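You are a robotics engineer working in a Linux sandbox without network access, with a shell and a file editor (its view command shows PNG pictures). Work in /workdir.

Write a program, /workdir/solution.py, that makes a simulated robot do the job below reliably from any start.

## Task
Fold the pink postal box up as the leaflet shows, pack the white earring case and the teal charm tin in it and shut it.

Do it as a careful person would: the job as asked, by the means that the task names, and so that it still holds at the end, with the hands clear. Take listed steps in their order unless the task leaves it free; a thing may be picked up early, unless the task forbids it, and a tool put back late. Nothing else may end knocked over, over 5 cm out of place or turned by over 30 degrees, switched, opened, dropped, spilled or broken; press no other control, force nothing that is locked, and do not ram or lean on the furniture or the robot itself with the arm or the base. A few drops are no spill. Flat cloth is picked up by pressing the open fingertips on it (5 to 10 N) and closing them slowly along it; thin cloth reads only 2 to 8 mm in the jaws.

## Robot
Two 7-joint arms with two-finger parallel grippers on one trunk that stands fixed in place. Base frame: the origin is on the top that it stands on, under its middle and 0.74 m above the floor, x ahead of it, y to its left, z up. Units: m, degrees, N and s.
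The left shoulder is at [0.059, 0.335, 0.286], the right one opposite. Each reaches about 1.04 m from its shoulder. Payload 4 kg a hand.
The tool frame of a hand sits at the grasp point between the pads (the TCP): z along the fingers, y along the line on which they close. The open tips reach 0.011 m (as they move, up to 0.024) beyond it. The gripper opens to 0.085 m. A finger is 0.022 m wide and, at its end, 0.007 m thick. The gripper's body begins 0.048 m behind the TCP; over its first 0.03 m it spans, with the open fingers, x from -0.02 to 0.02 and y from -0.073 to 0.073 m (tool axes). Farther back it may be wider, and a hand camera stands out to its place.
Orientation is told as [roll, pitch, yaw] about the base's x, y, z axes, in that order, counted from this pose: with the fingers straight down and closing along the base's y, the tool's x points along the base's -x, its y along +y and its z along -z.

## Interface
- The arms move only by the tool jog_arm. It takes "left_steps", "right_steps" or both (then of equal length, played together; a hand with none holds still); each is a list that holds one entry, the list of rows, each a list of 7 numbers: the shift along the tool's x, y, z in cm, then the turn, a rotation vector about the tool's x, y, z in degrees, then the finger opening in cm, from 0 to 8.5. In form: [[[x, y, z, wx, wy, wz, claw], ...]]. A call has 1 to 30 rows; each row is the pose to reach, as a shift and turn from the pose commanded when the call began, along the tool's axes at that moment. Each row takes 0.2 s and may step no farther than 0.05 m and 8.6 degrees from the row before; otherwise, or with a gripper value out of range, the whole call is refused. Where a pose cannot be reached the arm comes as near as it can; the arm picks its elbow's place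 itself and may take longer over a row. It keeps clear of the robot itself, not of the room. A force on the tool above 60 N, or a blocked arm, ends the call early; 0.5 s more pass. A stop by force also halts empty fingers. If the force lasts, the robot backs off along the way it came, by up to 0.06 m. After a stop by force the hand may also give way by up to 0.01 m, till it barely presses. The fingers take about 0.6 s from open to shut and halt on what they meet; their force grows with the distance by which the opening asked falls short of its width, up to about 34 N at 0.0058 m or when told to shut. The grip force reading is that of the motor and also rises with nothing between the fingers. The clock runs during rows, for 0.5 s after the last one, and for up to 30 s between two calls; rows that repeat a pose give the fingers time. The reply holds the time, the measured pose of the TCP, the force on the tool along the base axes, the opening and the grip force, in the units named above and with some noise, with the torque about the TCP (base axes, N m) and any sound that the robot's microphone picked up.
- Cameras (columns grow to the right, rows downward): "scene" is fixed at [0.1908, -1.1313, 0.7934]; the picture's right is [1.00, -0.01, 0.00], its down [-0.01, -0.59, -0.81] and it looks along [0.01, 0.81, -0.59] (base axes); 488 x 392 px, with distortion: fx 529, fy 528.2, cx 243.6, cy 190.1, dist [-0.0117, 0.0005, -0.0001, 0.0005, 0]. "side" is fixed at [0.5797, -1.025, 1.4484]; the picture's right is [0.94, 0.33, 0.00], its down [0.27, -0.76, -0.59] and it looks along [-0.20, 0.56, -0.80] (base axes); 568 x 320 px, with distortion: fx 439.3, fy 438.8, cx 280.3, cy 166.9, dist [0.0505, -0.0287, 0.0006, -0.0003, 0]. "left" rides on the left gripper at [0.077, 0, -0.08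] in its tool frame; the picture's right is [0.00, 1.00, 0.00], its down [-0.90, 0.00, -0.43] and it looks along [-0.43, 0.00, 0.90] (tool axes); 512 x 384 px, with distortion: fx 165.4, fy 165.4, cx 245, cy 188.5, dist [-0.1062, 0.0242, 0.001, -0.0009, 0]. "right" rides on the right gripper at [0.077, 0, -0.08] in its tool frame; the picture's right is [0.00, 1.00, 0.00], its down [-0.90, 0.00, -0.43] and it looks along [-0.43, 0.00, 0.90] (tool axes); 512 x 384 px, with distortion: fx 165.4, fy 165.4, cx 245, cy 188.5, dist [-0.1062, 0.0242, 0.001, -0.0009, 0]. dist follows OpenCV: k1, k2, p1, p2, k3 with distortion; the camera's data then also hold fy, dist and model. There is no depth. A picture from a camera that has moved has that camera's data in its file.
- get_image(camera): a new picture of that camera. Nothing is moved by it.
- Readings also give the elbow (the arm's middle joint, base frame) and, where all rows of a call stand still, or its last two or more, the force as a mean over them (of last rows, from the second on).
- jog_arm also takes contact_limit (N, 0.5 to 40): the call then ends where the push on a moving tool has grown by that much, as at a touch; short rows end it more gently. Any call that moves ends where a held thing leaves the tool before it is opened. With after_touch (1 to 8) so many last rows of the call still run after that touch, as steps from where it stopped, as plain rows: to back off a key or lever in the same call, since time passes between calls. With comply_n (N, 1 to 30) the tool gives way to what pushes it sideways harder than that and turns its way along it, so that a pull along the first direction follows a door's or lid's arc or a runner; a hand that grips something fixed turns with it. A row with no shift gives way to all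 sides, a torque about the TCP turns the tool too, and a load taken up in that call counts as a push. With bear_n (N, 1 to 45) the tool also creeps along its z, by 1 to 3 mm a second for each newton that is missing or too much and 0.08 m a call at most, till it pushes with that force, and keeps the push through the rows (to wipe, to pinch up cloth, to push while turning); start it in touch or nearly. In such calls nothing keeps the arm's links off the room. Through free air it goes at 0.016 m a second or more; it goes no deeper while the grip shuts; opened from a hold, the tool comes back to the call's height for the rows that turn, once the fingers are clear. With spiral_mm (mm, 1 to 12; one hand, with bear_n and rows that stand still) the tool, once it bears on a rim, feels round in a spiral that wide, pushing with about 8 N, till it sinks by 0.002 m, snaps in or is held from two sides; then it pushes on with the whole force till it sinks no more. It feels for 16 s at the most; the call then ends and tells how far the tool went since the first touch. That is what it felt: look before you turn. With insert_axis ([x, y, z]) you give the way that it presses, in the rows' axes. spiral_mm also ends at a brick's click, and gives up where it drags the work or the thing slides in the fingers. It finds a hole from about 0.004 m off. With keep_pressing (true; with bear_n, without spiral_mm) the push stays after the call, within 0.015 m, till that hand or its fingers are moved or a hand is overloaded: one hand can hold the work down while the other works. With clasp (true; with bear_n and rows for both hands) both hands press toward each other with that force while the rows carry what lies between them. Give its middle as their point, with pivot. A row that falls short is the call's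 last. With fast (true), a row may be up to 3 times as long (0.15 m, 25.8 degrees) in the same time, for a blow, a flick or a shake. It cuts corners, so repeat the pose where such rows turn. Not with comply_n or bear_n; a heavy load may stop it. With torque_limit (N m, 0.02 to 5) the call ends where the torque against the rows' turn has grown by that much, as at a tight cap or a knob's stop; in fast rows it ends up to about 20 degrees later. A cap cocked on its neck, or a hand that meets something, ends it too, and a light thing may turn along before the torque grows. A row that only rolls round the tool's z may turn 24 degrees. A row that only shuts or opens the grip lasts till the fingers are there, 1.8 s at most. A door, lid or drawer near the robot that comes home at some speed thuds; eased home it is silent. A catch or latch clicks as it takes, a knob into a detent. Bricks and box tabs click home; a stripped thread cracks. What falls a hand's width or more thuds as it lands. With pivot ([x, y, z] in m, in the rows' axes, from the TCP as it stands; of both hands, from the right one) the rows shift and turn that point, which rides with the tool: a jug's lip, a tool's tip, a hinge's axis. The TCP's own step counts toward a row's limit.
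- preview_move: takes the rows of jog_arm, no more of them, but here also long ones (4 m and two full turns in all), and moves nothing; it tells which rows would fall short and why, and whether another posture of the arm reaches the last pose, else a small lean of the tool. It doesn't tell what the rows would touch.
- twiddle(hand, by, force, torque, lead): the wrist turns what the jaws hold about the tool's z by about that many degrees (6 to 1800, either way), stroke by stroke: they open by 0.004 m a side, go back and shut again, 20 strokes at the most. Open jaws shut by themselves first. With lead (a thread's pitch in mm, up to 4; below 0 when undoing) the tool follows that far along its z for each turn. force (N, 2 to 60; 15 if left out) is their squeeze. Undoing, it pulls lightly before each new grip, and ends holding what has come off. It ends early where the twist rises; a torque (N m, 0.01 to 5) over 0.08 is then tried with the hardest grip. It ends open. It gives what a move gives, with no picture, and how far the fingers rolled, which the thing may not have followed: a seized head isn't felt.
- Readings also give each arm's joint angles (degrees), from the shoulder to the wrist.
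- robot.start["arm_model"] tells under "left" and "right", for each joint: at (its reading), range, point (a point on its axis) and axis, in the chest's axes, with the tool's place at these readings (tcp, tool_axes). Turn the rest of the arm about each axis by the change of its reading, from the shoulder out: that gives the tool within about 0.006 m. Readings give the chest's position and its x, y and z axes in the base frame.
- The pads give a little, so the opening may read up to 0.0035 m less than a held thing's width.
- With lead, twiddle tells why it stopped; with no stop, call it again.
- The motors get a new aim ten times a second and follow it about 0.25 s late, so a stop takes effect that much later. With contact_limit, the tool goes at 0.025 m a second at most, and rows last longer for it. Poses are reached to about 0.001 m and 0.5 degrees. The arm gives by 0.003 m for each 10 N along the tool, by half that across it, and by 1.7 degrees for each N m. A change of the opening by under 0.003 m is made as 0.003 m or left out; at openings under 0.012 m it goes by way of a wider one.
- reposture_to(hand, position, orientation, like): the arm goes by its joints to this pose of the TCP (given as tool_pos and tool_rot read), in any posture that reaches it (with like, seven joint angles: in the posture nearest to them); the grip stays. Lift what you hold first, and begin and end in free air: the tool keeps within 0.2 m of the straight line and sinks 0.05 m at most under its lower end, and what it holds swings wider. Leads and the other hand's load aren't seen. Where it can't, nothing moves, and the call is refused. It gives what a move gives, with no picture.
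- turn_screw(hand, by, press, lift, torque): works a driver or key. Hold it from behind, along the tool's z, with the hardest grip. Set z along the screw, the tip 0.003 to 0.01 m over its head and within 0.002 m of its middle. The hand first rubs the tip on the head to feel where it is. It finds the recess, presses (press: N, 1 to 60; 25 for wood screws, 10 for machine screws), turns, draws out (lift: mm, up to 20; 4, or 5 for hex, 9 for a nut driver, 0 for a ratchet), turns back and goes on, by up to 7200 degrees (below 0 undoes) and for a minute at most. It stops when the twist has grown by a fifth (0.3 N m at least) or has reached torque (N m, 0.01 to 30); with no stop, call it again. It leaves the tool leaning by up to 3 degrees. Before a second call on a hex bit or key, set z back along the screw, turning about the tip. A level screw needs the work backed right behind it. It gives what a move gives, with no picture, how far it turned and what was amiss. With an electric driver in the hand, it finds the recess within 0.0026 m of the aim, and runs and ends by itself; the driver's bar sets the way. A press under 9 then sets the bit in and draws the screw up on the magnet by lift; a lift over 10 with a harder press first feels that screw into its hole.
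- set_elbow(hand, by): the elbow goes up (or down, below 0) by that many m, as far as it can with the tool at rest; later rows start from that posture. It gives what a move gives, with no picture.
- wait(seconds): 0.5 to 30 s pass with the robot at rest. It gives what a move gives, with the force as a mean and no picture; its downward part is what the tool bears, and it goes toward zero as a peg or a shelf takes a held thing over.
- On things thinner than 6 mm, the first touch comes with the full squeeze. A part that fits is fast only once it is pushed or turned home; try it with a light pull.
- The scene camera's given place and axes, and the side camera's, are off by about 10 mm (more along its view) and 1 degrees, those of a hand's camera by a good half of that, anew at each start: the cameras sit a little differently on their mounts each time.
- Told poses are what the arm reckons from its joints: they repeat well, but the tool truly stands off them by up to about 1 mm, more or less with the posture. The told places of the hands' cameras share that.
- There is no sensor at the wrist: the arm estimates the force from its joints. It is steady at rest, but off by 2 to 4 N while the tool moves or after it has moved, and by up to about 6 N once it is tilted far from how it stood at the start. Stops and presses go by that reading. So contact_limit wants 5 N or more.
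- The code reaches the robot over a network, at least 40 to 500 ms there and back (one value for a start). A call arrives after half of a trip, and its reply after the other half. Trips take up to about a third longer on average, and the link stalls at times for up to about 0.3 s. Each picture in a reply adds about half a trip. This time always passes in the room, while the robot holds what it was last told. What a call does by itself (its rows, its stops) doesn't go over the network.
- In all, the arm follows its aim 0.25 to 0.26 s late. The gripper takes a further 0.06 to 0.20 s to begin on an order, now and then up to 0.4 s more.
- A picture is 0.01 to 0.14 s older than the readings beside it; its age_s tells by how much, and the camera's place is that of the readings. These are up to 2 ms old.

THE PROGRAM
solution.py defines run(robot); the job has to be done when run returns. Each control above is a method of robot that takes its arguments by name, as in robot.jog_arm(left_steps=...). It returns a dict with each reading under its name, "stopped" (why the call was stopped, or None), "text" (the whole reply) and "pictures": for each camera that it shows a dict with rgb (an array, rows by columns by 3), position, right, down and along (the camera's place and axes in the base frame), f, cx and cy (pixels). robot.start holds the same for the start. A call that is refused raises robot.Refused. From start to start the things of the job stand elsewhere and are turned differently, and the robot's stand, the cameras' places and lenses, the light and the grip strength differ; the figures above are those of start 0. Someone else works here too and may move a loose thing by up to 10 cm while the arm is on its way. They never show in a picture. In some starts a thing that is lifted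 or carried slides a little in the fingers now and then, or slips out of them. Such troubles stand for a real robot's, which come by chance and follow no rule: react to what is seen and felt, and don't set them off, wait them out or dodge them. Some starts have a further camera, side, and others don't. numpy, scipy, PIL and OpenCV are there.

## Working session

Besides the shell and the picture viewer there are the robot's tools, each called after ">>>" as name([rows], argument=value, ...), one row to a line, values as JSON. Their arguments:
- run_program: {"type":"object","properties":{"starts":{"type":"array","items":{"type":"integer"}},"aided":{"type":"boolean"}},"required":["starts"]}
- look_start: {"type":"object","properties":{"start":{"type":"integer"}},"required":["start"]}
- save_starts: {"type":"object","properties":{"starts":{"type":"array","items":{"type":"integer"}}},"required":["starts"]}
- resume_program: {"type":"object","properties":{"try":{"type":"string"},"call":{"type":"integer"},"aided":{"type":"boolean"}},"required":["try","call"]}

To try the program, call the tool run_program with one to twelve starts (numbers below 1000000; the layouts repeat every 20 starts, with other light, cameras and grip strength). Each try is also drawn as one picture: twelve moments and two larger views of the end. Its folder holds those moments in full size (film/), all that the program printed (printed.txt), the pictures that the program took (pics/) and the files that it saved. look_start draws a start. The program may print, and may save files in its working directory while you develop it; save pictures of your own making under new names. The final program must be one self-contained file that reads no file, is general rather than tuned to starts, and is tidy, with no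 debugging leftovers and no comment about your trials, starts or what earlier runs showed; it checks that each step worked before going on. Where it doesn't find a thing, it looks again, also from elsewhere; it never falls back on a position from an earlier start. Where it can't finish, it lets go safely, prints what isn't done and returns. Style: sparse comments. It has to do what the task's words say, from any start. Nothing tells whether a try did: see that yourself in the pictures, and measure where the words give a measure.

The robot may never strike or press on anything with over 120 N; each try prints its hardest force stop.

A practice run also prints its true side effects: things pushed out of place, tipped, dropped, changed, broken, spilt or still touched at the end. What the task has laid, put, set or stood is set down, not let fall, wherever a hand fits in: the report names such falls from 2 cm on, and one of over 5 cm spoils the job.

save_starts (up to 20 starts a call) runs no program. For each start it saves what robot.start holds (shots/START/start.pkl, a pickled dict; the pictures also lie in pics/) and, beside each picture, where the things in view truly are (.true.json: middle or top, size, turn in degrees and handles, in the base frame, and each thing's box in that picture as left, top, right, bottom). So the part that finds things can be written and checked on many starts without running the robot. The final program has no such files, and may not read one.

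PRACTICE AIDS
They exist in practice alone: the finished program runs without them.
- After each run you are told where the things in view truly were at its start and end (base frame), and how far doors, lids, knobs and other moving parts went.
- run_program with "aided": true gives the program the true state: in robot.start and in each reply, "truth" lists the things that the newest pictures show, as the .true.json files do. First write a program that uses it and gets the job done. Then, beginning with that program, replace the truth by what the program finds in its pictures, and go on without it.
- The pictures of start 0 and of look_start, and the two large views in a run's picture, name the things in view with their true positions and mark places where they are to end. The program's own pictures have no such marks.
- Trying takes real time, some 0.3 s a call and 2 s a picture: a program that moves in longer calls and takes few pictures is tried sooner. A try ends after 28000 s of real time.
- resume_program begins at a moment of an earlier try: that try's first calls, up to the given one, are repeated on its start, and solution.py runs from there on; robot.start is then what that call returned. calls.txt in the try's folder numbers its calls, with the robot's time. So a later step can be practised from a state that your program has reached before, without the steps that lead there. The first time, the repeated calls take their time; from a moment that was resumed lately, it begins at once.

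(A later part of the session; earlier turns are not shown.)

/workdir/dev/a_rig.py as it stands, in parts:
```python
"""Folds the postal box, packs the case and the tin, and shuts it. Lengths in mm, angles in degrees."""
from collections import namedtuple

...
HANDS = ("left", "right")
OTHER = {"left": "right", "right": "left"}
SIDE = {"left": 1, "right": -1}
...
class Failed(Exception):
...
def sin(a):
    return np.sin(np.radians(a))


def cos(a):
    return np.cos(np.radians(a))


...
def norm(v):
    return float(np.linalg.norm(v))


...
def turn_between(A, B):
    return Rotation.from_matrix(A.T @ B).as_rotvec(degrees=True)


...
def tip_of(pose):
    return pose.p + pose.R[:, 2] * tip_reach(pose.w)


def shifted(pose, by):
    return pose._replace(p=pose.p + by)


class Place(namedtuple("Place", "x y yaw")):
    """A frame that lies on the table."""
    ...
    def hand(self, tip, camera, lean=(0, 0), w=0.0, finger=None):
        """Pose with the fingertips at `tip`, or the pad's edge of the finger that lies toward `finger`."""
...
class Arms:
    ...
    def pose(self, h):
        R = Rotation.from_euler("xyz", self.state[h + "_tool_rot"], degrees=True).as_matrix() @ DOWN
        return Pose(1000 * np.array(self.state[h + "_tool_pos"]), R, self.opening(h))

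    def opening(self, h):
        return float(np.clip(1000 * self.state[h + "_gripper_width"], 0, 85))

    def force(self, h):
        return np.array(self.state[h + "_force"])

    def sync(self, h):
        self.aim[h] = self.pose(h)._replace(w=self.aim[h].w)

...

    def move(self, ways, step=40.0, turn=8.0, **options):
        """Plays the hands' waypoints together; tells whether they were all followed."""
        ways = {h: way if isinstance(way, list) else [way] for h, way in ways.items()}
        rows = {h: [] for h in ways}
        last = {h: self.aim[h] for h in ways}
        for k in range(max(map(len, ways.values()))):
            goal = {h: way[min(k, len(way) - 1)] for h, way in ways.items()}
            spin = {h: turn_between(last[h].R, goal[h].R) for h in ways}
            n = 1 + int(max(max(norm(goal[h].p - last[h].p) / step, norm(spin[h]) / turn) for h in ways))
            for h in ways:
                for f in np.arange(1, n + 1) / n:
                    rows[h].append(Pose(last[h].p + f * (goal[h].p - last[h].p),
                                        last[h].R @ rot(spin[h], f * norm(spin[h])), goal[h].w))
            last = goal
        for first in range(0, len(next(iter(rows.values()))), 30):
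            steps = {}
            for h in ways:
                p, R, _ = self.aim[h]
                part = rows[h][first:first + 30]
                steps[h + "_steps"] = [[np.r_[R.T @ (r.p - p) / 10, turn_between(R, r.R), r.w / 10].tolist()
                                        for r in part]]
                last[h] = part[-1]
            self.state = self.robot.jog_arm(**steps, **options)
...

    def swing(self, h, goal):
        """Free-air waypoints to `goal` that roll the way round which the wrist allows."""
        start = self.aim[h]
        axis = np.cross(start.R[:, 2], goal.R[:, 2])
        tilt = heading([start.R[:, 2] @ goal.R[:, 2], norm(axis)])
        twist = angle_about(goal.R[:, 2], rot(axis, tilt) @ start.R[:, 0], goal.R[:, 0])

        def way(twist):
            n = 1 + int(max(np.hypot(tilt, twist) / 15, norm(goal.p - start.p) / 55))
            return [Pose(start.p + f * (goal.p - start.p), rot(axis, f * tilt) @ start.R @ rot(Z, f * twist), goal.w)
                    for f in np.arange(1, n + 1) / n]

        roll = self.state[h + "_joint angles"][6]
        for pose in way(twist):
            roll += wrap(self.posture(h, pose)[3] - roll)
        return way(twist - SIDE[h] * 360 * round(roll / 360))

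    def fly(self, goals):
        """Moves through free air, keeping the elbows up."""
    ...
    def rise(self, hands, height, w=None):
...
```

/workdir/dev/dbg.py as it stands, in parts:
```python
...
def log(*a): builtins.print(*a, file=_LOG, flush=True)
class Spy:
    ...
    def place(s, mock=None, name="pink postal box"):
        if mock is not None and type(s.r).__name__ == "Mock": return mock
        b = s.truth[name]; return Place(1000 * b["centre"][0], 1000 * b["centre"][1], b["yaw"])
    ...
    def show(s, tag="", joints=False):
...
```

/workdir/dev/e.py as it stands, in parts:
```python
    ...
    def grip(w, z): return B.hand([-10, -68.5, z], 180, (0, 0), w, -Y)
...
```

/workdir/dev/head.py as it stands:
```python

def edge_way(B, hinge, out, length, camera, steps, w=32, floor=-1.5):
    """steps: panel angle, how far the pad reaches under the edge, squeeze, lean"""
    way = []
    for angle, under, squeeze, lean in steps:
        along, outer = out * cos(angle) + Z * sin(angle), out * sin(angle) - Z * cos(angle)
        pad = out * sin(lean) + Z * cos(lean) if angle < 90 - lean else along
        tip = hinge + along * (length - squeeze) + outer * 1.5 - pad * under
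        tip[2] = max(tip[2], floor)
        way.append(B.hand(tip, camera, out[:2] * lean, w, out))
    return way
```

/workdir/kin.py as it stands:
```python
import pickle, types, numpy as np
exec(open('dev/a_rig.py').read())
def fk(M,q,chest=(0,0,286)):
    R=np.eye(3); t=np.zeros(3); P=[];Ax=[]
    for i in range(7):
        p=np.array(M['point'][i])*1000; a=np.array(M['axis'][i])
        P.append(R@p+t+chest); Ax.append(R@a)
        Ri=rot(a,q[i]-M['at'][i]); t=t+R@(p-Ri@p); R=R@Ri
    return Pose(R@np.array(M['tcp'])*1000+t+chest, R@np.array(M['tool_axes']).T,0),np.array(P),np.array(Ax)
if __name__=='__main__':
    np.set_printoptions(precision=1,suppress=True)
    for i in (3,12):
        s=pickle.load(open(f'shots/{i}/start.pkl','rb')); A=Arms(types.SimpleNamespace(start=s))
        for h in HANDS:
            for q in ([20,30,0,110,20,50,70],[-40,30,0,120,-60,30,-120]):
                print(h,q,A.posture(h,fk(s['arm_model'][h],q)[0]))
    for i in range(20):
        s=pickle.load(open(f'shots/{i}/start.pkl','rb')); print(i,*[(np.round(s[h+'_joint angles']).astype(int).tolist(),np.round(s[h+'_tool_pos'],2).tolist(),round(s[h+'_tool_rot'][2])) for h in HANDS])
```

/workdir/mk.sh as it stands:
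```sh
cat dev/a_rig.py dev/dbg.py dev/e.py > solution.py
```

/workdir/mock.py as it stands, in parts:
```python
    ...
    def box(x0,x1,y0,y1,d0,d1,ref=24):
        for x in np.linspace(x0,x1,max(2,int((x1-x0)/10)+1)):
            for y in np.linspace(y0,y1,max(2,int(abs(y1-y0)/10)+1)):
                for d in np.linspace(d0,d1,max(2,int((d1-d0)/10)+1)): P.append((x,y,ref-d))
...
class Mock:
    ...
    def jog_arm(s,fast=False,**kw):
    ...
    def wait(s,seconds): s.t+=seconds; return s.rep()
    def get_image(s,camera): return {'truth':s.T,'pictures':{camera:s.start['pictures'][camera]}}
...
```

>>> resume_program(try="024_start12", call=74, aided=true)

```text
start 12: the program ran to its end; ended at 146 s after 11 calls; force stops 0; side effects: pb box front is still touched; pb box inner is still touched; picture: runs/025_start12/film.png
truly, at the start (base frame, m): pink postal box middle [0.213, 0.051, 0.002], turned 87.0 degrees; white earring case middle [0.225, 0.277, 0.017], turned 68.0 degrees; pink postal box inside top [0.211, 0.051, 0.003], turned 87.0 degrees; teal charm tin middle [0.306, 0.243, 0.017], turned 68.0 degrees; pink postal box inner wall middle [0.362, 0.044, 0.002], turned to -0.0 degrees (shut 90.0, open 0.0); pink postal box wall top middle [0.334, 0.046, 0.002], turned to -0.0 degrees (shut 90.0, open 0.0); pink postal box front wall middle [0.305, 0.047, 0.002], turned to -0.0 degrees (shut 90.0, open 0.0); pink postal box left front ear middle [0.3, -0.06, 0.002], turned to -0.0 degrees (shut 90.0, open 0.0); pink postal box right front ear middle [0.31, 0.154, 0.002], turned to -0.0 degrees (shut 90.0, open 0.0); pink postal box left side middle [0.208, -0.056, 0.002], turned to -0.0 degrees (shut 90.0, open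 0.0); pink postal box right side middle [0.218, 0.158, 0.002], turned to -0.0 degrees (shut 90.0, open 0.0); order board middle [0.267, 0.26, 0.006], turned 68.0 degrees; pink postal box back wall middle [0.121, 0.055, 0.002], turned to -0.0 degrees (shut 90.0, open 0.0); pink postal box left back ear middle [0.116, -0.052, 0.002], turned to 0.0 degrees (shut 90.0, open 0.0); pink postal box right back ear middle [0.126, 0.162, 0.002], turned to 0.0 degrees (shut 90.0, open 0.0)
truly, at the end (base frame, m): pink postal box middle [0.325, -0.008, 0.052], turned 88.0 degrees; white earring case middle [0.225, 0.277, 0.017], turned 68.0 degrees; pink postal box inside top [0.323, -0.007, 0.053], turned 88.0 degrees; teal charm tin middle [0.306, 0.243, 0.017], turned 68.0 degrees; pink postal box inner wall middle [0.362, -0.009, 0.106], turned to 52.6 degrees (shut 90.0, open 0.0); pink postal box wall top middle [0.387, -0.01, 0.117], turned to 66.9 degrees (shut 90.0, open 0.0); pink postal box front wall middle [0.391, -0.01, 0.091], turned to 79.4 degrees (shut 90.0, open 0.0); pink postal box left front ear middle [0.381, -0.062, 0.09], turned to 88.8 degrees (shut 90.0, open 0.0); pink postal box right front ear middle [0.385, 0.043, 0.09], turned to 88.8 degrees (shut 90.0, open 0.0); pink postal box right side middle [0.323, 0.075, 0.077], turned to 89.0 degrees (shut 90.0, open 0.0); pink postal box right back ear middle [0.234, 0.083, 0.06], turned to -11.6 degrees (shut 90.0, open 0.0); pink postal box back wall middle [0.235, -0.005, 0.035], turned to 0.2 degrees (shut 90.0, open 0.0); pink postal box left side middle [0.318, -0.089, 0.078], turned to 89.0 degrees (shut 90.0, open 0.0); pink postal box left back ear middle [0.228, -0.093, 0.06], turned to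 -13.8 degrees (shut 90.0, open 0.0); pink postal box lid middle [0.149, -0.002, 0.019], turned to 0.8 degrees (shut 90.0, open 0.0); pink postal box right lid wing middle [0.15, 0.094, 0.019], turned to 0.0 degrees (shut 90.0, open 0.0)
truly, parts that move: pink postal box inner wall turns from 90 (shut) to 0 (open) degrees: -0 at the start, -0 to 80.3 on the way, 52.6 at the end; pink postal box wall top turns from 90 (shut) to 0 (open) degrees: -0 at the start, -0 to 97.5 on the way, 66.9 at the end; pink postal box front wall turns from 90 (shut) to 0 (open) degrees: -0 at the start, -0 to 90.8 on the way, 79.4 at the end; pink postal box left front ear turns from 90 (shut) to 0 (open) degrees: -0 at the start, -0 to 94.9 on the way, 88.8 at the end; pink postal box right front ear turns from 90 (shut) to 0 (open) degrees: -0 at the start, -0 to 96.4 on the way, 88.8 at the end; pink postal box left side turns from 90 (shut) to 0 (open) degrees: -0 at the start, -0 to 90.2 on the way, 89 at the end; pink postal box right side turns from 90 (shut) to 0 (open) degrees: -0 at the start, -0 to 90.2 on the way, 89 at the end; pink postal box back wall turns from 90 (shut) to 0 (open) degrees: -0 at the start, -0 to 2 on the way, 0.2 at the end
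```

```bash
cd /workdir; cat runs/$(ls runs | tail -1)/log.txt
```

```text
#1 start t=134 312,-6,2,88  fw=88 iw=49 lbe=-14 lfe=90 ls=90 rbe=-12 rfe=90 rs=90 wt=98 F-2,0,13 F0,0,6 [ 33.  36. -18. 132.  -6.   3.  51.] [ 66.  46.  40. 101. -41.  56. -98.]
#2 w30 t=136 312,-6,2,88  iw=50 F-2,0,13 F0,-0,3
31.3 2.3
   #3 jog_arm 1.6s ['stopped in row 3 (right hand): the held thing left the tool; the commanded pose is now the measured one']
#3 w26 t=138 312,-6,2,88  iw=60 F-1,-1,2 F-2,1,1
26.0 1.9
#4 w23 t=138 312,-7,2,88  iw=62 F-1,-2,2 F-2,0,1
24.5 3.8
#5 w20 t=139 314,-7,2,88 1 iw=64 wt=96 F0,-2,3 F-2,1,-1
23.6 12.1
#6 w17 t=141 315,-7,3,88 2 bw=2 iw=71 wt=91 F-0,-2,4 F-1,-1,-0
22.0 17.3
#7 w13 t=142 315,-7,4,88 2 iw=80 wt=85 F-0,-2,4 F-2,0,1
20.1 22.7
#8 shut t=143 315,-7,3,88 1  F-0,-2,4 F-3,1,1
20.1
#9 open t=144 318,-8,2,88  bw=0 fw=84 iw=55 wt=74 F-1,-0,3 F-2,1,1
#10 end t=146 325,-8,52,88 11 fw=79 iw=53 lfe=89 ls=89 rfe=89 rs=89 wt=67 F0,-1,-1 F0,-0,-0 [ 30.  23. -21. 129.  -7.  18.  50.] [  76.   38.   47.  106.  -36.   51. -104.]
```

```bash
cd /workdir && python3 - <<'EOF'
s=open('dev/a_rig.py').read()
a=s.index("        for first in range(0, len(next"); b=s.index("    def swing")
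s=s[:a]+'''        done, total = 0, len(next(iter(rows.values())))
        while done < total:
            steps, last = {}, dict(self.aim)
            for h in rows:
                p, R, _ = self.aim[h]
                part = rows[h][done:done + 30]
                steps[h + "_steps"] = [[np.r_[R.T @ (r.p - p) / 10, turn_between(R, r.R), r.w / 10].tolist()
                                        for r in part]]
                last[h] = part[-1]
            self.state = self.robot.jog_arm(**steps, **options)
            self.aim = dict(last)
            stop = self.state["stopped"]
            short = [h for h in HANDS if stop or h + " hand out" in self.state["text"]]
            for h in short:
                self.sync(h)
            if stop and "left the tool" in stop and not carrying:
                # Card that gives way between the fingers reads as a lost grip.
                rows = {h: rows.get(h, [last[h]] * total) for h in HANDS}
                row = re.search(r"row (\\d+)", stop)
                done += int(row[1]) - 1 if row else 0
            elif short:
                return False
            else:
                done += 30
        return True

'''+s[b:]
s=s.replace("turn=8.0, **options","turn=8.0, carrying=False, **options").replace("from collections import","import re\nfrom collections import")
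open('dev/a_rig.py','w').write(s)
EOF
cat dev/head.py > dev/e.py; cat >> dev/e.py <<'EOF'
def run(robot):
    S = Spy(robot); A = Arms(S); S.get_image(camera="right"); B = S.place(Place(312, 0, 90)); S.show("start", 1)
    h, o = "right", "left"
    def roll(phi, lean, r, a):
        top = np.array([-10, -67, 52.6])
        tip = top + 6.8 * np.array([0, sin(a), cos(a)]) + r * np.array([0, sin(phi), cos(phi)]) + 1.5 * np.array([0, -cos(phi), sin(phi)])
        return B.hand(tip, 180, (0, -lean), (tip[1] + 68.5) / cos(lean), Y)
    for q in ((125, 10, 42, 90), (135, 5, 40, 80), (145, 3, 37, 70), (155, 2, 34, 65), (165, 1, 31, 65), (175, 0, 28, 65)):
        A.move({h: roll(*q)}, step=4); S.show("phi%d" % q[0]); log(round(A.aim[h].w, 1), round(A.opening(h), 1), A.state["right_finger_force"])
    A.move({h: [B.hand([-10, -63.3, 28], 180, w=0)] * 3}); S.show("shut"); log(round(A.opening(h), 1))
    A.move({h: [B.hand([-10, -63.3, 18], 180, w=0)]}, step=4); S.show("down"); log(round(A.opening(h), 1))
    A.move({h: [B.hand([-10, -50, 22], 180, w=70)] * 3}); S.show("open"); A.rise([h], 70); S.show("up")
    A.move({h: [B.hand([-10, -63.3, 70], 180, w=0)] * 3}); A.move({h: B.hand([-10, -63.3, 46], 180, w=0)}, step=4); S.show("press"); log(tip_of(A.pose(h)))
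    A.rise(HANDS, 80); S.show("end", 1); S.get_image(camera="right")
EOF
sh mk.sh
```

```text
(no output)
```

>>> resume_program(try="024_start12", call=72, aided=true)

```text
start 12: the program ran to its end; ended at 150 s after 16 calls; force stops 0; side effects: pb box inner is still touched; picture: runs/026_start12/film.png
truly, at the start (base frame, m): pink postal box middle [0.213, 0.051, 0.002], turned 87.0 degrees; white earring case middle [0.225, 0.277, 0.017], turned 68.0 degrees; pink postal box inside top [0.211, 0.051, 0.003], turned 87.0 degrees; teal charm tin middle [0.306, 0.243, 0.017], turned 68.0 degrees; pink postal box inner wall middle [0.362, 0.044, 0.002], turned to -0.0 degrees (shut 90.0, open 0.0); pink postal box wall top middle [0.334, 0.046, 0.002], turned to -0.0 degrees (shut 90.0, open 0.0); pink postal box front wall middle [0.305, 0.047, 0.002], turned to -0.0 degrees (shut 90.0, open 0.0); pink postal box left front ear middle [0.3, -0.06, 0.002], turned to -0.0 degrees (shut 90.0, open 0.0); pink postal box right front ear middle [0.31, 0.154, 0.002], turned to -0.0 degrees (shut 90.0, open 0.0); pink postal box left side middle [0.208, -0.056, 0.002], turned to -0.0 degrees (shut 90.0, open 0.0); pink postal box right side middle [0.218, 0.158, 0.002], turned to -0.0 degrees (shut 90.0, open 0.0); order board middle [0.267, 0.26, 0.006], turned 68.0 degrees; pink postal box back wall middle [0.121, 0.055, 0.002], turned to -0.0 degrees (shut 90.0, open 0.0); pink postal box left back ear middle [0.116, -0.052, 0.002], turned to 0.0 degrees (shut 90.0, open 0.0); pink postal box right back ear middle [0.126, 0.162, 0.002], turned to 0.0 degrees (shut 90.0, open 0.0)
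truly, at the end (base frame, m): pink postal box middle [0.272, -0.006, 0.006], turned 88.0 degrees; white earring case middle [0.225, 0.277, 0.017], turned 68.0 degrees; pink postal box inside top [0.27, -0.006, 0.008], turned 88.0 degrees; teal charm tin middle [0.306, 0.243, 0.017], turned 68.0 degrees; pink postal box inner wall middle [0.381, -0.01, 0.061], turned to 30.6 degrees (shut 90.0, open 0.0); pink postal box wall top middle [0.385, -0.01, 0.034], turned to 46.5 degrees (shut 90.0, open 0.0); pink postal box front wall middle [0.362, -0.009, 0.019], turned to 24.4 degrees (shut 90.0, open 0.0); pink postal box right side middle [0.274, 0.078, 0.032], turned to 85.8 degrees (shut 90.0, open 0.0); pink postal box left front ear middle [0.335, -0.062, 0.035], turned to 85.1 degrees (shut 90.0, open 0.0); pink postal box right front ear middle [0.337, 0.046, 0.036], turned to 87.9 degrees (shut 90.0, open 0.0); pink postal box right back ear middle [0.183, 0.087, 0.029], turned to -11.6 degrees (shut 90.0, open 0.0); pink postal box left side middle [0.268, -0.089, 0.032], turned to 86.6 degrees (shut 90.0, open 0.0); pink postal box back wall middle [0.18, -0.002, 0.004], turned to 0.4 degrees (shut 90.0, open 0.0); pink postal box left back ear middle [0.177, -0.092, 0.029], turned to -13.8 degrees (shut 90.0, open 0.0); pink postal box lid middle [0.093, 0.001, 0.003], turned to 0.6 degrees (shut 90.0, open 0.0); pink postal box right lid wing middle [0.093, 0.097, 0.003], turned to 0.1 degrees (shut 90.0, open 0.0)
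truly, parts that move: pink postal box inner wall turns from 90 (shut) to 0 (open) degrees: -0 at the start, -0 to 69.6 on the way, 30.6 at the end; pink postal box wall top turns from 90 (shut) to 0 (open) degrees: -0 at the start, -0 to 97.4 on the way, 46.5 at the end; pink postal box front wall turns from 90 (shut) to 0 (open) degrees: -0 at the start, -0 to 90.8 on the way, 24.4 at the end; pink postal box left front ear turns from 90 (shut) to 0 (open) degrees: -0 at the start, -0 to 94.9 on the way, 85.1 at the end; pink postal box right front ear turns from 90 (shut) to 0 (open) degrees: -0 at the start, -0 to 96.4 on the way, 87.9 at the end; pink postal box left side turns from 90 (shut) to 0 (open) degrees: -0 at the start, -0 to 90.2 on the way, 86.6 at the end; pink postal box right side turns from 90 (shut) to 0 (open) degrees: -0 at the start, -0 to 90.2 on the way, 85.8 at the end; pink postal box back wall turns from 90 (shut) to 0 (open) degrees: -0 at the start, -0 to 1.7 on the way, 0.4 at the end
```

```bash
cd /workdir; cat runs/$(ls runs | tail -1)/log.txt
```

```text
#1 start t=132 312,-6,2,88  fw=88 iw=11 lbe=-14 lfe=91 ls=90 rbe=-12 rfe=90 rs=90 wt=96 F-3,0,13 F0,2,4 [ 33.  36. -18. 132.  -6.   3.  51.] [ 55.  52.  35.  88. -40.  75. -98.]
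#2 phi125 t=134 312,-6,2,88  iw=25 wt=97 F-2,0,13 F-1,1,4
44.2 45.0 1.4
#3 phi135 t=135 312,-6,2,88  iw=34 F-2,0,13 F-3,-0,1
37.7 38.7 2.4
   #4 jog_arm 1.5s ['stopped in row 1 (right hand): the held thing left the tool; the commanded pose is now the measured one']
#5 phi145 t=137 312,-7,2,88  iw=45 lfe=90 rfe=90 wt=96 F-1,-1,3 F-1,-1,1
30.4 31.3 1.6
#6 phi155 t=138 311,-7,2,88  iw=56 wt=97 F0,-1,3 F-2,1,-0
23.4 22.9 4.1
#7 phi165 t=140 313,-7,2,88 1 iw=63 F1,-1,3 F-2,1,-1
17.1 19.2 6.5
#8 phi175 t=141 315,-8,3,89 2 bw=2 iw=69 wt=92 F1,-1,4 F-3,0,-0
11.6 18.3 27.9
#9 shut t=142 315,-8,3,89 2  F1,-1,4 F-3,0,-0
18.3
#10 down t=143 315,-8,2,89  bw=0 F1,-1,3 F-5,-3,17
18.3
#11 open t=145 314,-8,2,88  fw=72 iw=37 lfe=88 ls=87 rfe=88 rs=86 wt=56 F-0,-1,4 F1,0,-0
#12 up t=146 314,-8,2,88  fw=50 lfe=85 F-1,-1,4 F0,1,0
#14 press t=149 312,-7,2,88  fw=28 iw=35 wt=88 F-2,-0,5 F6,-2,7
[382.  -18.5  50.1]
#15 end t=150 272,-6,6,88 2 fw=24 iw=31 wt=46 F0,-1,1 F-1,-1,0 [ 30.  24. -21. 129.  -7.  18.  50.] [  75.   39.   46.  105.  -35.   52. -104.]
```

```bash
cd /workdir
cat > dev/c_job.py <<'EOF'


CARD = 3.0
HALF_WIDTH, HALF_DEPTH, WALL, EAR_HINGE = 81.5, 66.5, 51.1, 63.3
LID_HINGE, FLAP_HINGE, WING_HINGE, FLAP = 117.6, 240.6, 76.5, 41.5
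CLEAR = 75.0


class Panel(namedtuple("Panel", "box hinge out length camera")):
    """A panel that is folded up by the pad of the finger on its outer side."""

    def finger(self, angle, under, squeeze, lean, w, forward=0.0):
        """The pad reaches `under` past the free edge and is aimed `squeeze` toward the hinge."""
        along, outer = self.out * cos(angle) + Z * sin(angle), self.out * sin(angle) - Z * cos(angle)
        pad = self.out * sin(lean) + Z * cos(lean) if angle < 90 - lean else along
        tip = np.r_[self.hinge, CARD / 2] + along * (self.length - squeeze) + outer * CARD / 2 - pad * under
        tip[2] = max(tip[2], 8 * sin(lean) - 2.3)
        return self.box.hand(tip, self.camera, self.out[:2] * lean + self.box.R[0, :2] * forward, w, self.out)


class Job:
    def __init__(self, robot):
        self.arms = Arms(robot)
        self.box = None

    def outward(self, h):
        return SIDE[h] * np.sign(self.box.R[1, 0])

    def holder(self, h, x, y, camera, lean=12):
        k = self.outward(h)
        return self.box.hand([k * x, y, CARD + 1], camera, (k * lean, 0))

    def begin(self, holder, hold, worker, start, press):
        arms = self.arms
        goals = {holder: hold, worker: start}
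        arms.fly({h: shifted(pose, Z * (CLEAR - tip_of(pose)[2])) for h, pose in goals.items()})
        arms.fly({h: shifted(pose, Z * 8) for h, pose in goals.items()})
        arms.move({holder: shifted(hold, -Z * press / 3), worker: start}, step=4)

    def fold_side(self, h):
        arms, k = self.arms, self.outward(h)
        at = Panel(self.box, (k * HALF_WIDTH, -25), k * X, WALL, -90).finger
        self.begin(OTHER[h], self.holder(OTHER[h], 25, 30, -90), h, at(0, 2, -8, 6, 60), 25)
        arms.move({h: [at(a, 1 if a else 2, 9 - a / 25, 6, 60) for a in range(0, 51, 10)]}, step=5)
        self.note("lift")
        way = [at(42, 3, -6, 10, 60), at(18, 6, -6, 15, 45, 4), at(15, 12, -4, 15, 40, 4)]
        arms.move({h: way + [at(a, 12, 0, 14 + a / 16, 30, 7) for a in range(25, 146, 10)]})
        arms.wait(5)
        self.note("held")
        arms.move({h: [at(a, 6, 0, 20, 40, 7) for a in (130, 115, 100, 85, 75)]})
        arms.rise(HANDS, CLEAR)
        self.note("side")

    def fold_ear(self, h, end):
        arms, k = self.arms, self.outward(h)
        up, inward = np.array([k * cos(86), 0, sin(86)]), np.array([-k * sin(86), 0, cos(86)])
        corner = np.array([k * HALF_WIDTH, end * EAR_HINGE, CARD / 2])

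        def at(angle, gap=0.0, radius=36.0, height=14.0):
            along, outer = end * Y * cos(angle) + inward * sin(angle), end * Y * sin(angle) - inward * cos(angle)
            gap += CARD / 2 + 11 * abs(sin(angle)) + 13 * abs(cos(angle))
            return self.box.hand(corner + up * height + along * radius + outer * gap, 90 * end, (k * 4, end * 4))

        self.begin(OTHER[h], self.holder(OTHER[h], 25, -end * (45 if end < 0 else 25), 90 * end), h, at(0, 14), 18)
        arms.move({h: [at(a) for a in range(3, 154, 15)]})
        arms.wait(4)
        self.note("held")
        way = [at(a) for a in range(135, 44, -15)]
        if end < 0:
            way += [at(0, 15)] + [at(0, gap, -20, 30) for gap in (15, -5, -5, 8)]
        arms.move({h: way}, step=25)
        arms.rise(HANDS, CLEAR)
        self.note("ear")

    def fold_front(self):
        arms, h, x = self.arms, "right", -10
        at = Panel(self.box, (x, -119), -Y, 53, 180).finger
        self.begin("left", self.holder("left", 25, 42, -180, 14), h, at(0, 2, -8, 6, 60), 22)
        arms.move({h: [at(0, 2, 6, 6, 60)] + [at(a, 1, q, 6, 60) for a, q in ((10, 7), (20, 10), (35, 10), (50, 9), (65, 8))]}, step=5)
        self.note("lift")
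        arms.move({h: [at(55, 3, -6, 6, 40), at(20, 6, -6, 6, 40), at(16, 9, -4, 6, 40), at(20, 9, 3, 6, 40), at(35, 9, 5, 6, 40), at(50, 9, 5, 6, 40), at(62, 9, 5, 6, 30)]}, step=10)
        self.note("62")
        at = Panel(self.box, (x, -123.5), -Y, 50, 180).finger
        for a, s in ((75, 16), (90, 19), (105, 22), (120, 24)):
            arms.move({h: at(a, s, 0, 6, 25)}, step=5)
            self.note(str(a))
        arms.wait(2)
        wall = Panel(self.box, (x, -HALF_DEPTH), -Y, 59, 180).finger
        arms.move({h: [at(90, 22, 0, 15, 25), at(55, 22, 0, 35, 80), wall(0, 0, -10, 42, 80)]}, step=15)
        self.note("rel")
        for a in (0, 10, 25, 45):
            arms.move({h: wall(a + 4, 0, 5, 42, 80)}, step=5)
            self.note("w%d" % a)
        arms.move({h: [wall(35, 3, -6, 42, 80), wall(14, 6, -6, 42, 80), wall(12, 14, -2, 42, 80)]}, step=15)
        self.note("rel")
        arms.move({h: [wall(a, 15, 0, 42, 80) for a in range(18, 89, 10)]})
        self.note("up")

        def roll(phi, lean, r):
            a = max(20, phi - 100)
            tip = np.array([x, -67.5, 52.6]) + 6.8 * np.array([0, sin(a), cos(a)]) + r * np.array([0, sin(phi), cos(phi)]) + np.interp(phi, (30, 90), (6, 1.5)) * np.array([0, -cos(phi), sin(phi)])
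            return self.box.hand(tip, 180, (0, -lean), (tip[1] + 68.5) / cos(lean), Y)

        for q in ((50, 43, 34), (75, 37, 34), (90, 34, 34), (105, 30, 35), (120, 24, 36), (135, 15, 38), (150, 7, 41), (165, 0, 44)):
            arms.move({h: roll(*q)}, step=6)
            self.note("roll%d" % q[0])
            if norm(arms.force(h)) > 25:
                raise Failed("jam")
        arms.move({h: [self.box.hand([x, -63.3, 11], 180, w=0)] * 3})
        self.note("shut %.1f" % arms.opening(h))
        arms.move({h: self.box.hand([x, -63.3, 3], 180, w=0)}, step=3)
        self.note("down %.1f" % arms.opening(h))
        if arms.opening(h) > 12:
            raise Failed("jam")
        arms.move({h: [self.box.hand([x, -63.3, 11], 180, w=30)] * 3})
        self.note("open")
        arms.rise([h], 70)
        arms.move({h: [self.box.hand([x, -63.3, 62], 180, w=0)] * 3})
        arms.move({h: self.box.hand([x, -63.3, 48], 180, w=0)}, step=4)
        self.note("press")
        arms.rise(HANDS, CLEAR)
        self.note("front")
EOF
cat > dev/e.py <<'EOF'

def run(robot):
    S = Spy(robot); J = Job(S); A = J.arms; J.note = S.show; G = Place(258, 0, 90)
    def loc(): J.box = S.place(G)
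    S.get_image(camera="left"); loc()
    try:
        for h in HANDS: J.fold_side(h); loc()
        for h in HANDS: J.fold_ear(h, -1); loc()
        J.fold_front()
    except Failed as e: log("FAILED", e)
EOF
echo 'cat dev/a_rig.py dev/c_job.py dev/dbg.py dev/e.py > solution.py' > mk.sh; sh mk.sh; python3 mock.py 3
```

```text
#18 side t=42 303,-97,2,107   F0,0,0 F0,0,0
   #22 jog_arm 2.9s ['hands=11']
#23 held t=53 303,-97,2,107   F0,0,0 F0,0,0
   #24 jog_arm 3.7s ['hands=11']
#25 ear t=58 303,-97,2,107   F0,0,0 F0,0,0
   #29 jog_arm 2.9s ['hands=11']
#30 held t=69 303,-97,2,107   F0,0,0 F0,0,0
   #31 jog_arm 3.7s ['hands=11']
#56 roll150 t=112 303,-97,2,107   F0,0,0 F0,0,0
   #57 jog_arm 1.1s ['hands=10']
#59 down 0.0 t=116 303,-97,2,107   F0,0,0 F0,0,0
   #60 jog_arm 1.3s ['hands=14']
#60 open t=117 303,-97,2,107   F0,0,0 F0,0,0
   #61 jog_arm 1.3s ['hands=8']
t 122.8000000000007
```

```bash
cd /workdir && ls dev runs | head -60
```

```text
dev:
a_rig.py
c_job.py
dbg.py
e.py
e19.py
e23.py
e24.py
head.py
lib0.py

runs:
002_start10
003_start10
004_start10
005_start10
006_start10
007_start10
008_start10
009_start10
010_start10
011_start10
012_start10
013_start10
014_start10
015_start12
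016_start12
017_start12
018_start12
019_start12
020_start12
021_start12
022_start12
023_start12
024_start12
025_start12
026_start12
```

```bash
cd /workdir && cat dev/a_rig.py
```

```text
"""Folds the postal box, packs the case and the tin, and shuts it. Lengths in mm, angles in degrees."""
import re
from collections import namedtuple

import cv2
import numpy as np
from scipy.spatial.transform import Rotation

X, Y, Z = np.eye(3)
DOWN = np.diag([-1.0, 1.0, -1.0])
HANDS = ("left", "right")
OTHER = {"left": "right", "right": "left"}
SIDE = {"left": 1, "right": -1}
UPPER_ARM, FOREARM, WRIST_TO_TCP = 421.0, 314.0, 310.0

Pose = namedtuple("Pose", "p R w")


class Failed(Exception):
    pass


def sin(a):
    return np.sin(np.radians(a))


def cos(a):
    return np.cos(np.radians(a))


def heading(v):
    return np.degrees(np.arctan2(v[1], v[0]))


def wrap(a, period=360.0):
    return (a + period / 2) % period - period / 2


def norm(v):
    return float(np.linalg.norm(v))


def unit(v):
    return np.asarray(v, float) / max(norm(v), 1e-9)


def rot(axis, angle):
    return Rotation.from_rotvec(unit(axis) * np.radians(angle)).as_matrix()


def turn_between(A, B):
    return Rotation.from_matrix(A.T @ B).as_rotvec(degrees=True)


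def angle_about(axis, a, b):
    return heading([a @ b, np.cross(a, b) @ axis])


def tip_reach(w):
    return np.sqrt(57.5 ** 2 - (w / 2 - 5.6) ** 2) - 33.0


def tip_of(pose):
    return pose.p + pose.R[:, 2] * tip_reach(pose.w)


def shifted(pose, by):
    return pose._replace(p=pose.p + by)


class Place(namedtuple("Place", "x y yaw")):
    """A frame that lies on the table."""

    @property
    def R(self):
        return rot(Z, self.yaw)

    @property
    def origin(self):
        return np.array([self.x, self.y, 0.0])

    def world(self, points):
        return np.asarray(points, float) @ self.R.T + self.origin

    def local(self, points):
        return (np.asarray(points, float) - self.origin) @ self.R

    def hand(self, tip, camera, lean=(0, 0), w=0.0, finger=None):
        """Pose with the fingertips at `tip`, or the pad's edge of the finger that lies toward `finger`."""
        R = rot([-lean[1], lean[0], 0], np.hypot(*lean)) @ rot(Z, camera - 180) @ DOWN
        p = np.asarray(tip, float) - R[:, 2] * tip_reach(w)
        if finger is not None:
            p = p - R[:, 1] * np.sign(R[:, 1] @ finger) * w / 2
        return Pose(self.world(p), self.R @ R, w)


BASE = Place(0.0, 0.0, 0.0)


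class Arms:
    def __init__(self, robot):
        self.robot = robot
        self.state = robot.start
        chest = np.array(self.state["chest position"])
        self.shoulder = {h: 1000 * (chest + [0.06, 0.33 * SIDE[h], 0]) for h in HANDS}
        self.aim = {h: self.pose(h) for h in HANDS}

    def pose(self, h):
        R = Rotation.from_euler("xyz", self.state[h + "_tool_rot"], degrees=True).as_matrix() @ DOWN
        return Pose(1000 * np.array(self.state[h + "_tool_pos"]), R, self.opening(h))

    def opening(self, h):
        return float(np.clip(1000 * self.state[h + "_gripper_width"], 0, 85))

    def force(self, h):
        return np.array(self.state[h + "_force"])

    def sync(self, h):
        self.aim[h] = self.pose(h)._replace(w=self.aim[h].w)

    def posture(self, h, pose):
        """Wrist distance, elbow, wrist bend and last joint of the elbow-up posture."""
        z = pose.R[:, 2]
        wrist = pose.p - WRIST_TO_TCP * z - self.shoulder[h]
        d, u = norm(wrist), unit(wrist)
        along = np.clip((UPPER_ARM ** 2 - FOREARM ** 2 + d * d) / (2 * d), -UPPER_ARM, UPPER_ARM)
        elbow = u * along + unit(Z - u * u[2]) * np.sqrt(UPPER_ARM ** 2 - along ** 2)
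        forearm = unit(wrist - elbow)
        bend = np.degrees(np.arccos(np.clip(forearm @ z, -1, 1)))
        roll = SIDE[h] * angle_about(z, unit(np.cross(z, forearm)), pose.R[:, 1])
        return d, elbow + self.shoulder[h], bend, roll

    def reaches(self, h, pose):
        d, _, bend, roll = self.posture(h, pose)
        return 252 < d < 715 and 8 < bend < 112 and abs(roll) < 160

    def move(self, ways, step=40.0, turn=8.0, carrying=False, **options):
        """Plays the hands' waypoints together; tells whether they were all followed."""
        ways = {h: way if isinstance(way, list) else [way] for h, way in ways.items()}
        rows = {h: [] for h in ways}
        last = {h: self.aim[h] for h in ways}
        for k in range(max(map(len, ways.values()))):
            goal = {h: way[min(k, len(way) - 1)] for h, way in ways.items()}
            spin = {h: turn_between(last[h].R, goal[h].R) for h in ways}
            n = 1 + int(max(max(norm(goal[h].p - last[h].p) / step, norm(spin[h]) / turn) for h in ways))
            for h in ways:
                for f in np.arange(1, n + 1) / n:
                    rows[h].append(Pose(last[h].p + f * (goal[h].p - last[h].p),
                                        last[h].R @ rot(spin[h], f * norm(spin[h])), goal[h].w))
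            last = goal
        done, total = 0, len(next(iter(rows.values())))
        while done < total:
            steps, last = {}, dict(self.aim)
            for h in rows:
                p, R, _ = self.aim[h]
                part = rows[h][done:done + 30]
                steps[h + "_steps"] = [[np.r_[R.T @ (r.p - p) / 10, turn_between(R, r.R), r.w / 10].tolist()
                                        for r in part]]
                last[h] = part[-1]
            self.state = self.robot.jog_arm(**steps, **options)
            self.aim = dict(last)
            stop = self.state["stopped"]
            short = [h for h in HANDS if stop or h + " hand out" in self.state["text"]]
            for h in short:
                self.sync(h)
            if stop and "left the tool" in stop and not carrying:
                # Card that gives way between the fingers reads as a lost grip.
                rows = {h: rows.get(h, [last[h]] * total) for h in HANDS}
                row = re.search(r"row (\d+)", stop)
                done += int(row[1]) - 1 if row else 0
            elif short:
                return False
            else:
                done += 30
        return True

    def swing(self, h, goal):
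        """Free-air waypoints to `goal` that roll the way round which the wrist allows."""
        start = self.aim[h]
        axis = np.cross(start.R[:, 2], goal.R[:, 2])
        tilt = heading([start.R[:, 2] @ goal.R[:, 2], norm(axis)])
        twist = angle_about(goal.R[:, 2], rot(axis, tilt) @ start.R[:, 0], goal.R[:, 0])

        def way(twist):
            n = 1 + int(max(np.hypot(tilt, twist) / 15, norm(goal.p - start.p) / 55))
            return [Pose(start.p + f * (goal.p - start.p), rot(axis, f * tilt) @ start.R @ rot(Z, f * twist), goal.w)
                    for f in np.arange(1, n + 1) / n]

        roll = self.state[h + "_joint angles"][6]
        for pose in way(twist):
            roll += wrap(self.posture(h, pose)[3] - roll)
        return way(twist - SIDE[h] * 360 * round(roll / 360))

    def fly(self, goals):
        """Moves through free air, keeping the elbows up."""
        for _ in range(6):
            for h in goals:
                self.sync(h)
            ways = {h: self.swing(h, goal) for h, goal in goals.items()
                    if norm(goal.p - self.aim[h].p) > 2 or norm(turn_between(goal.R, self.aim[h].R)) > 1
                    or goal.w != self.aim[h].w}
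            if not ways:
                return
            self.move({h: way[:10] for h, way in ways.items()}, step=60, turn=16, fast=True)
            for h in ways:
                if 1000 * self.state[h + "_elbow"][2] < self.posture(h, self.pose(h))[1][2] - 20:
                    self.state = self.robot.set_elbow(hand=h, by=0.3)
        raise Failed("a hand could not get to its place")

    def rise(self, hands, height, w=None):
        ways = {}
        for h in hands:
            pose = self.aim[h] if w is None else self.aim[h]._replace(w=w)
            ways[h] = shifted(pose, Z * max(0.0, height - tip_of(pose)[2]))
        self.move(ways, step=25)
        for h in hands:
            self.sync(h)

    def wait(self, seconds):
        self.state = self.robot.wait(seconds=seconds)

    def give(self, h):
        return self.pose(h).p - self.aim[h].p
```

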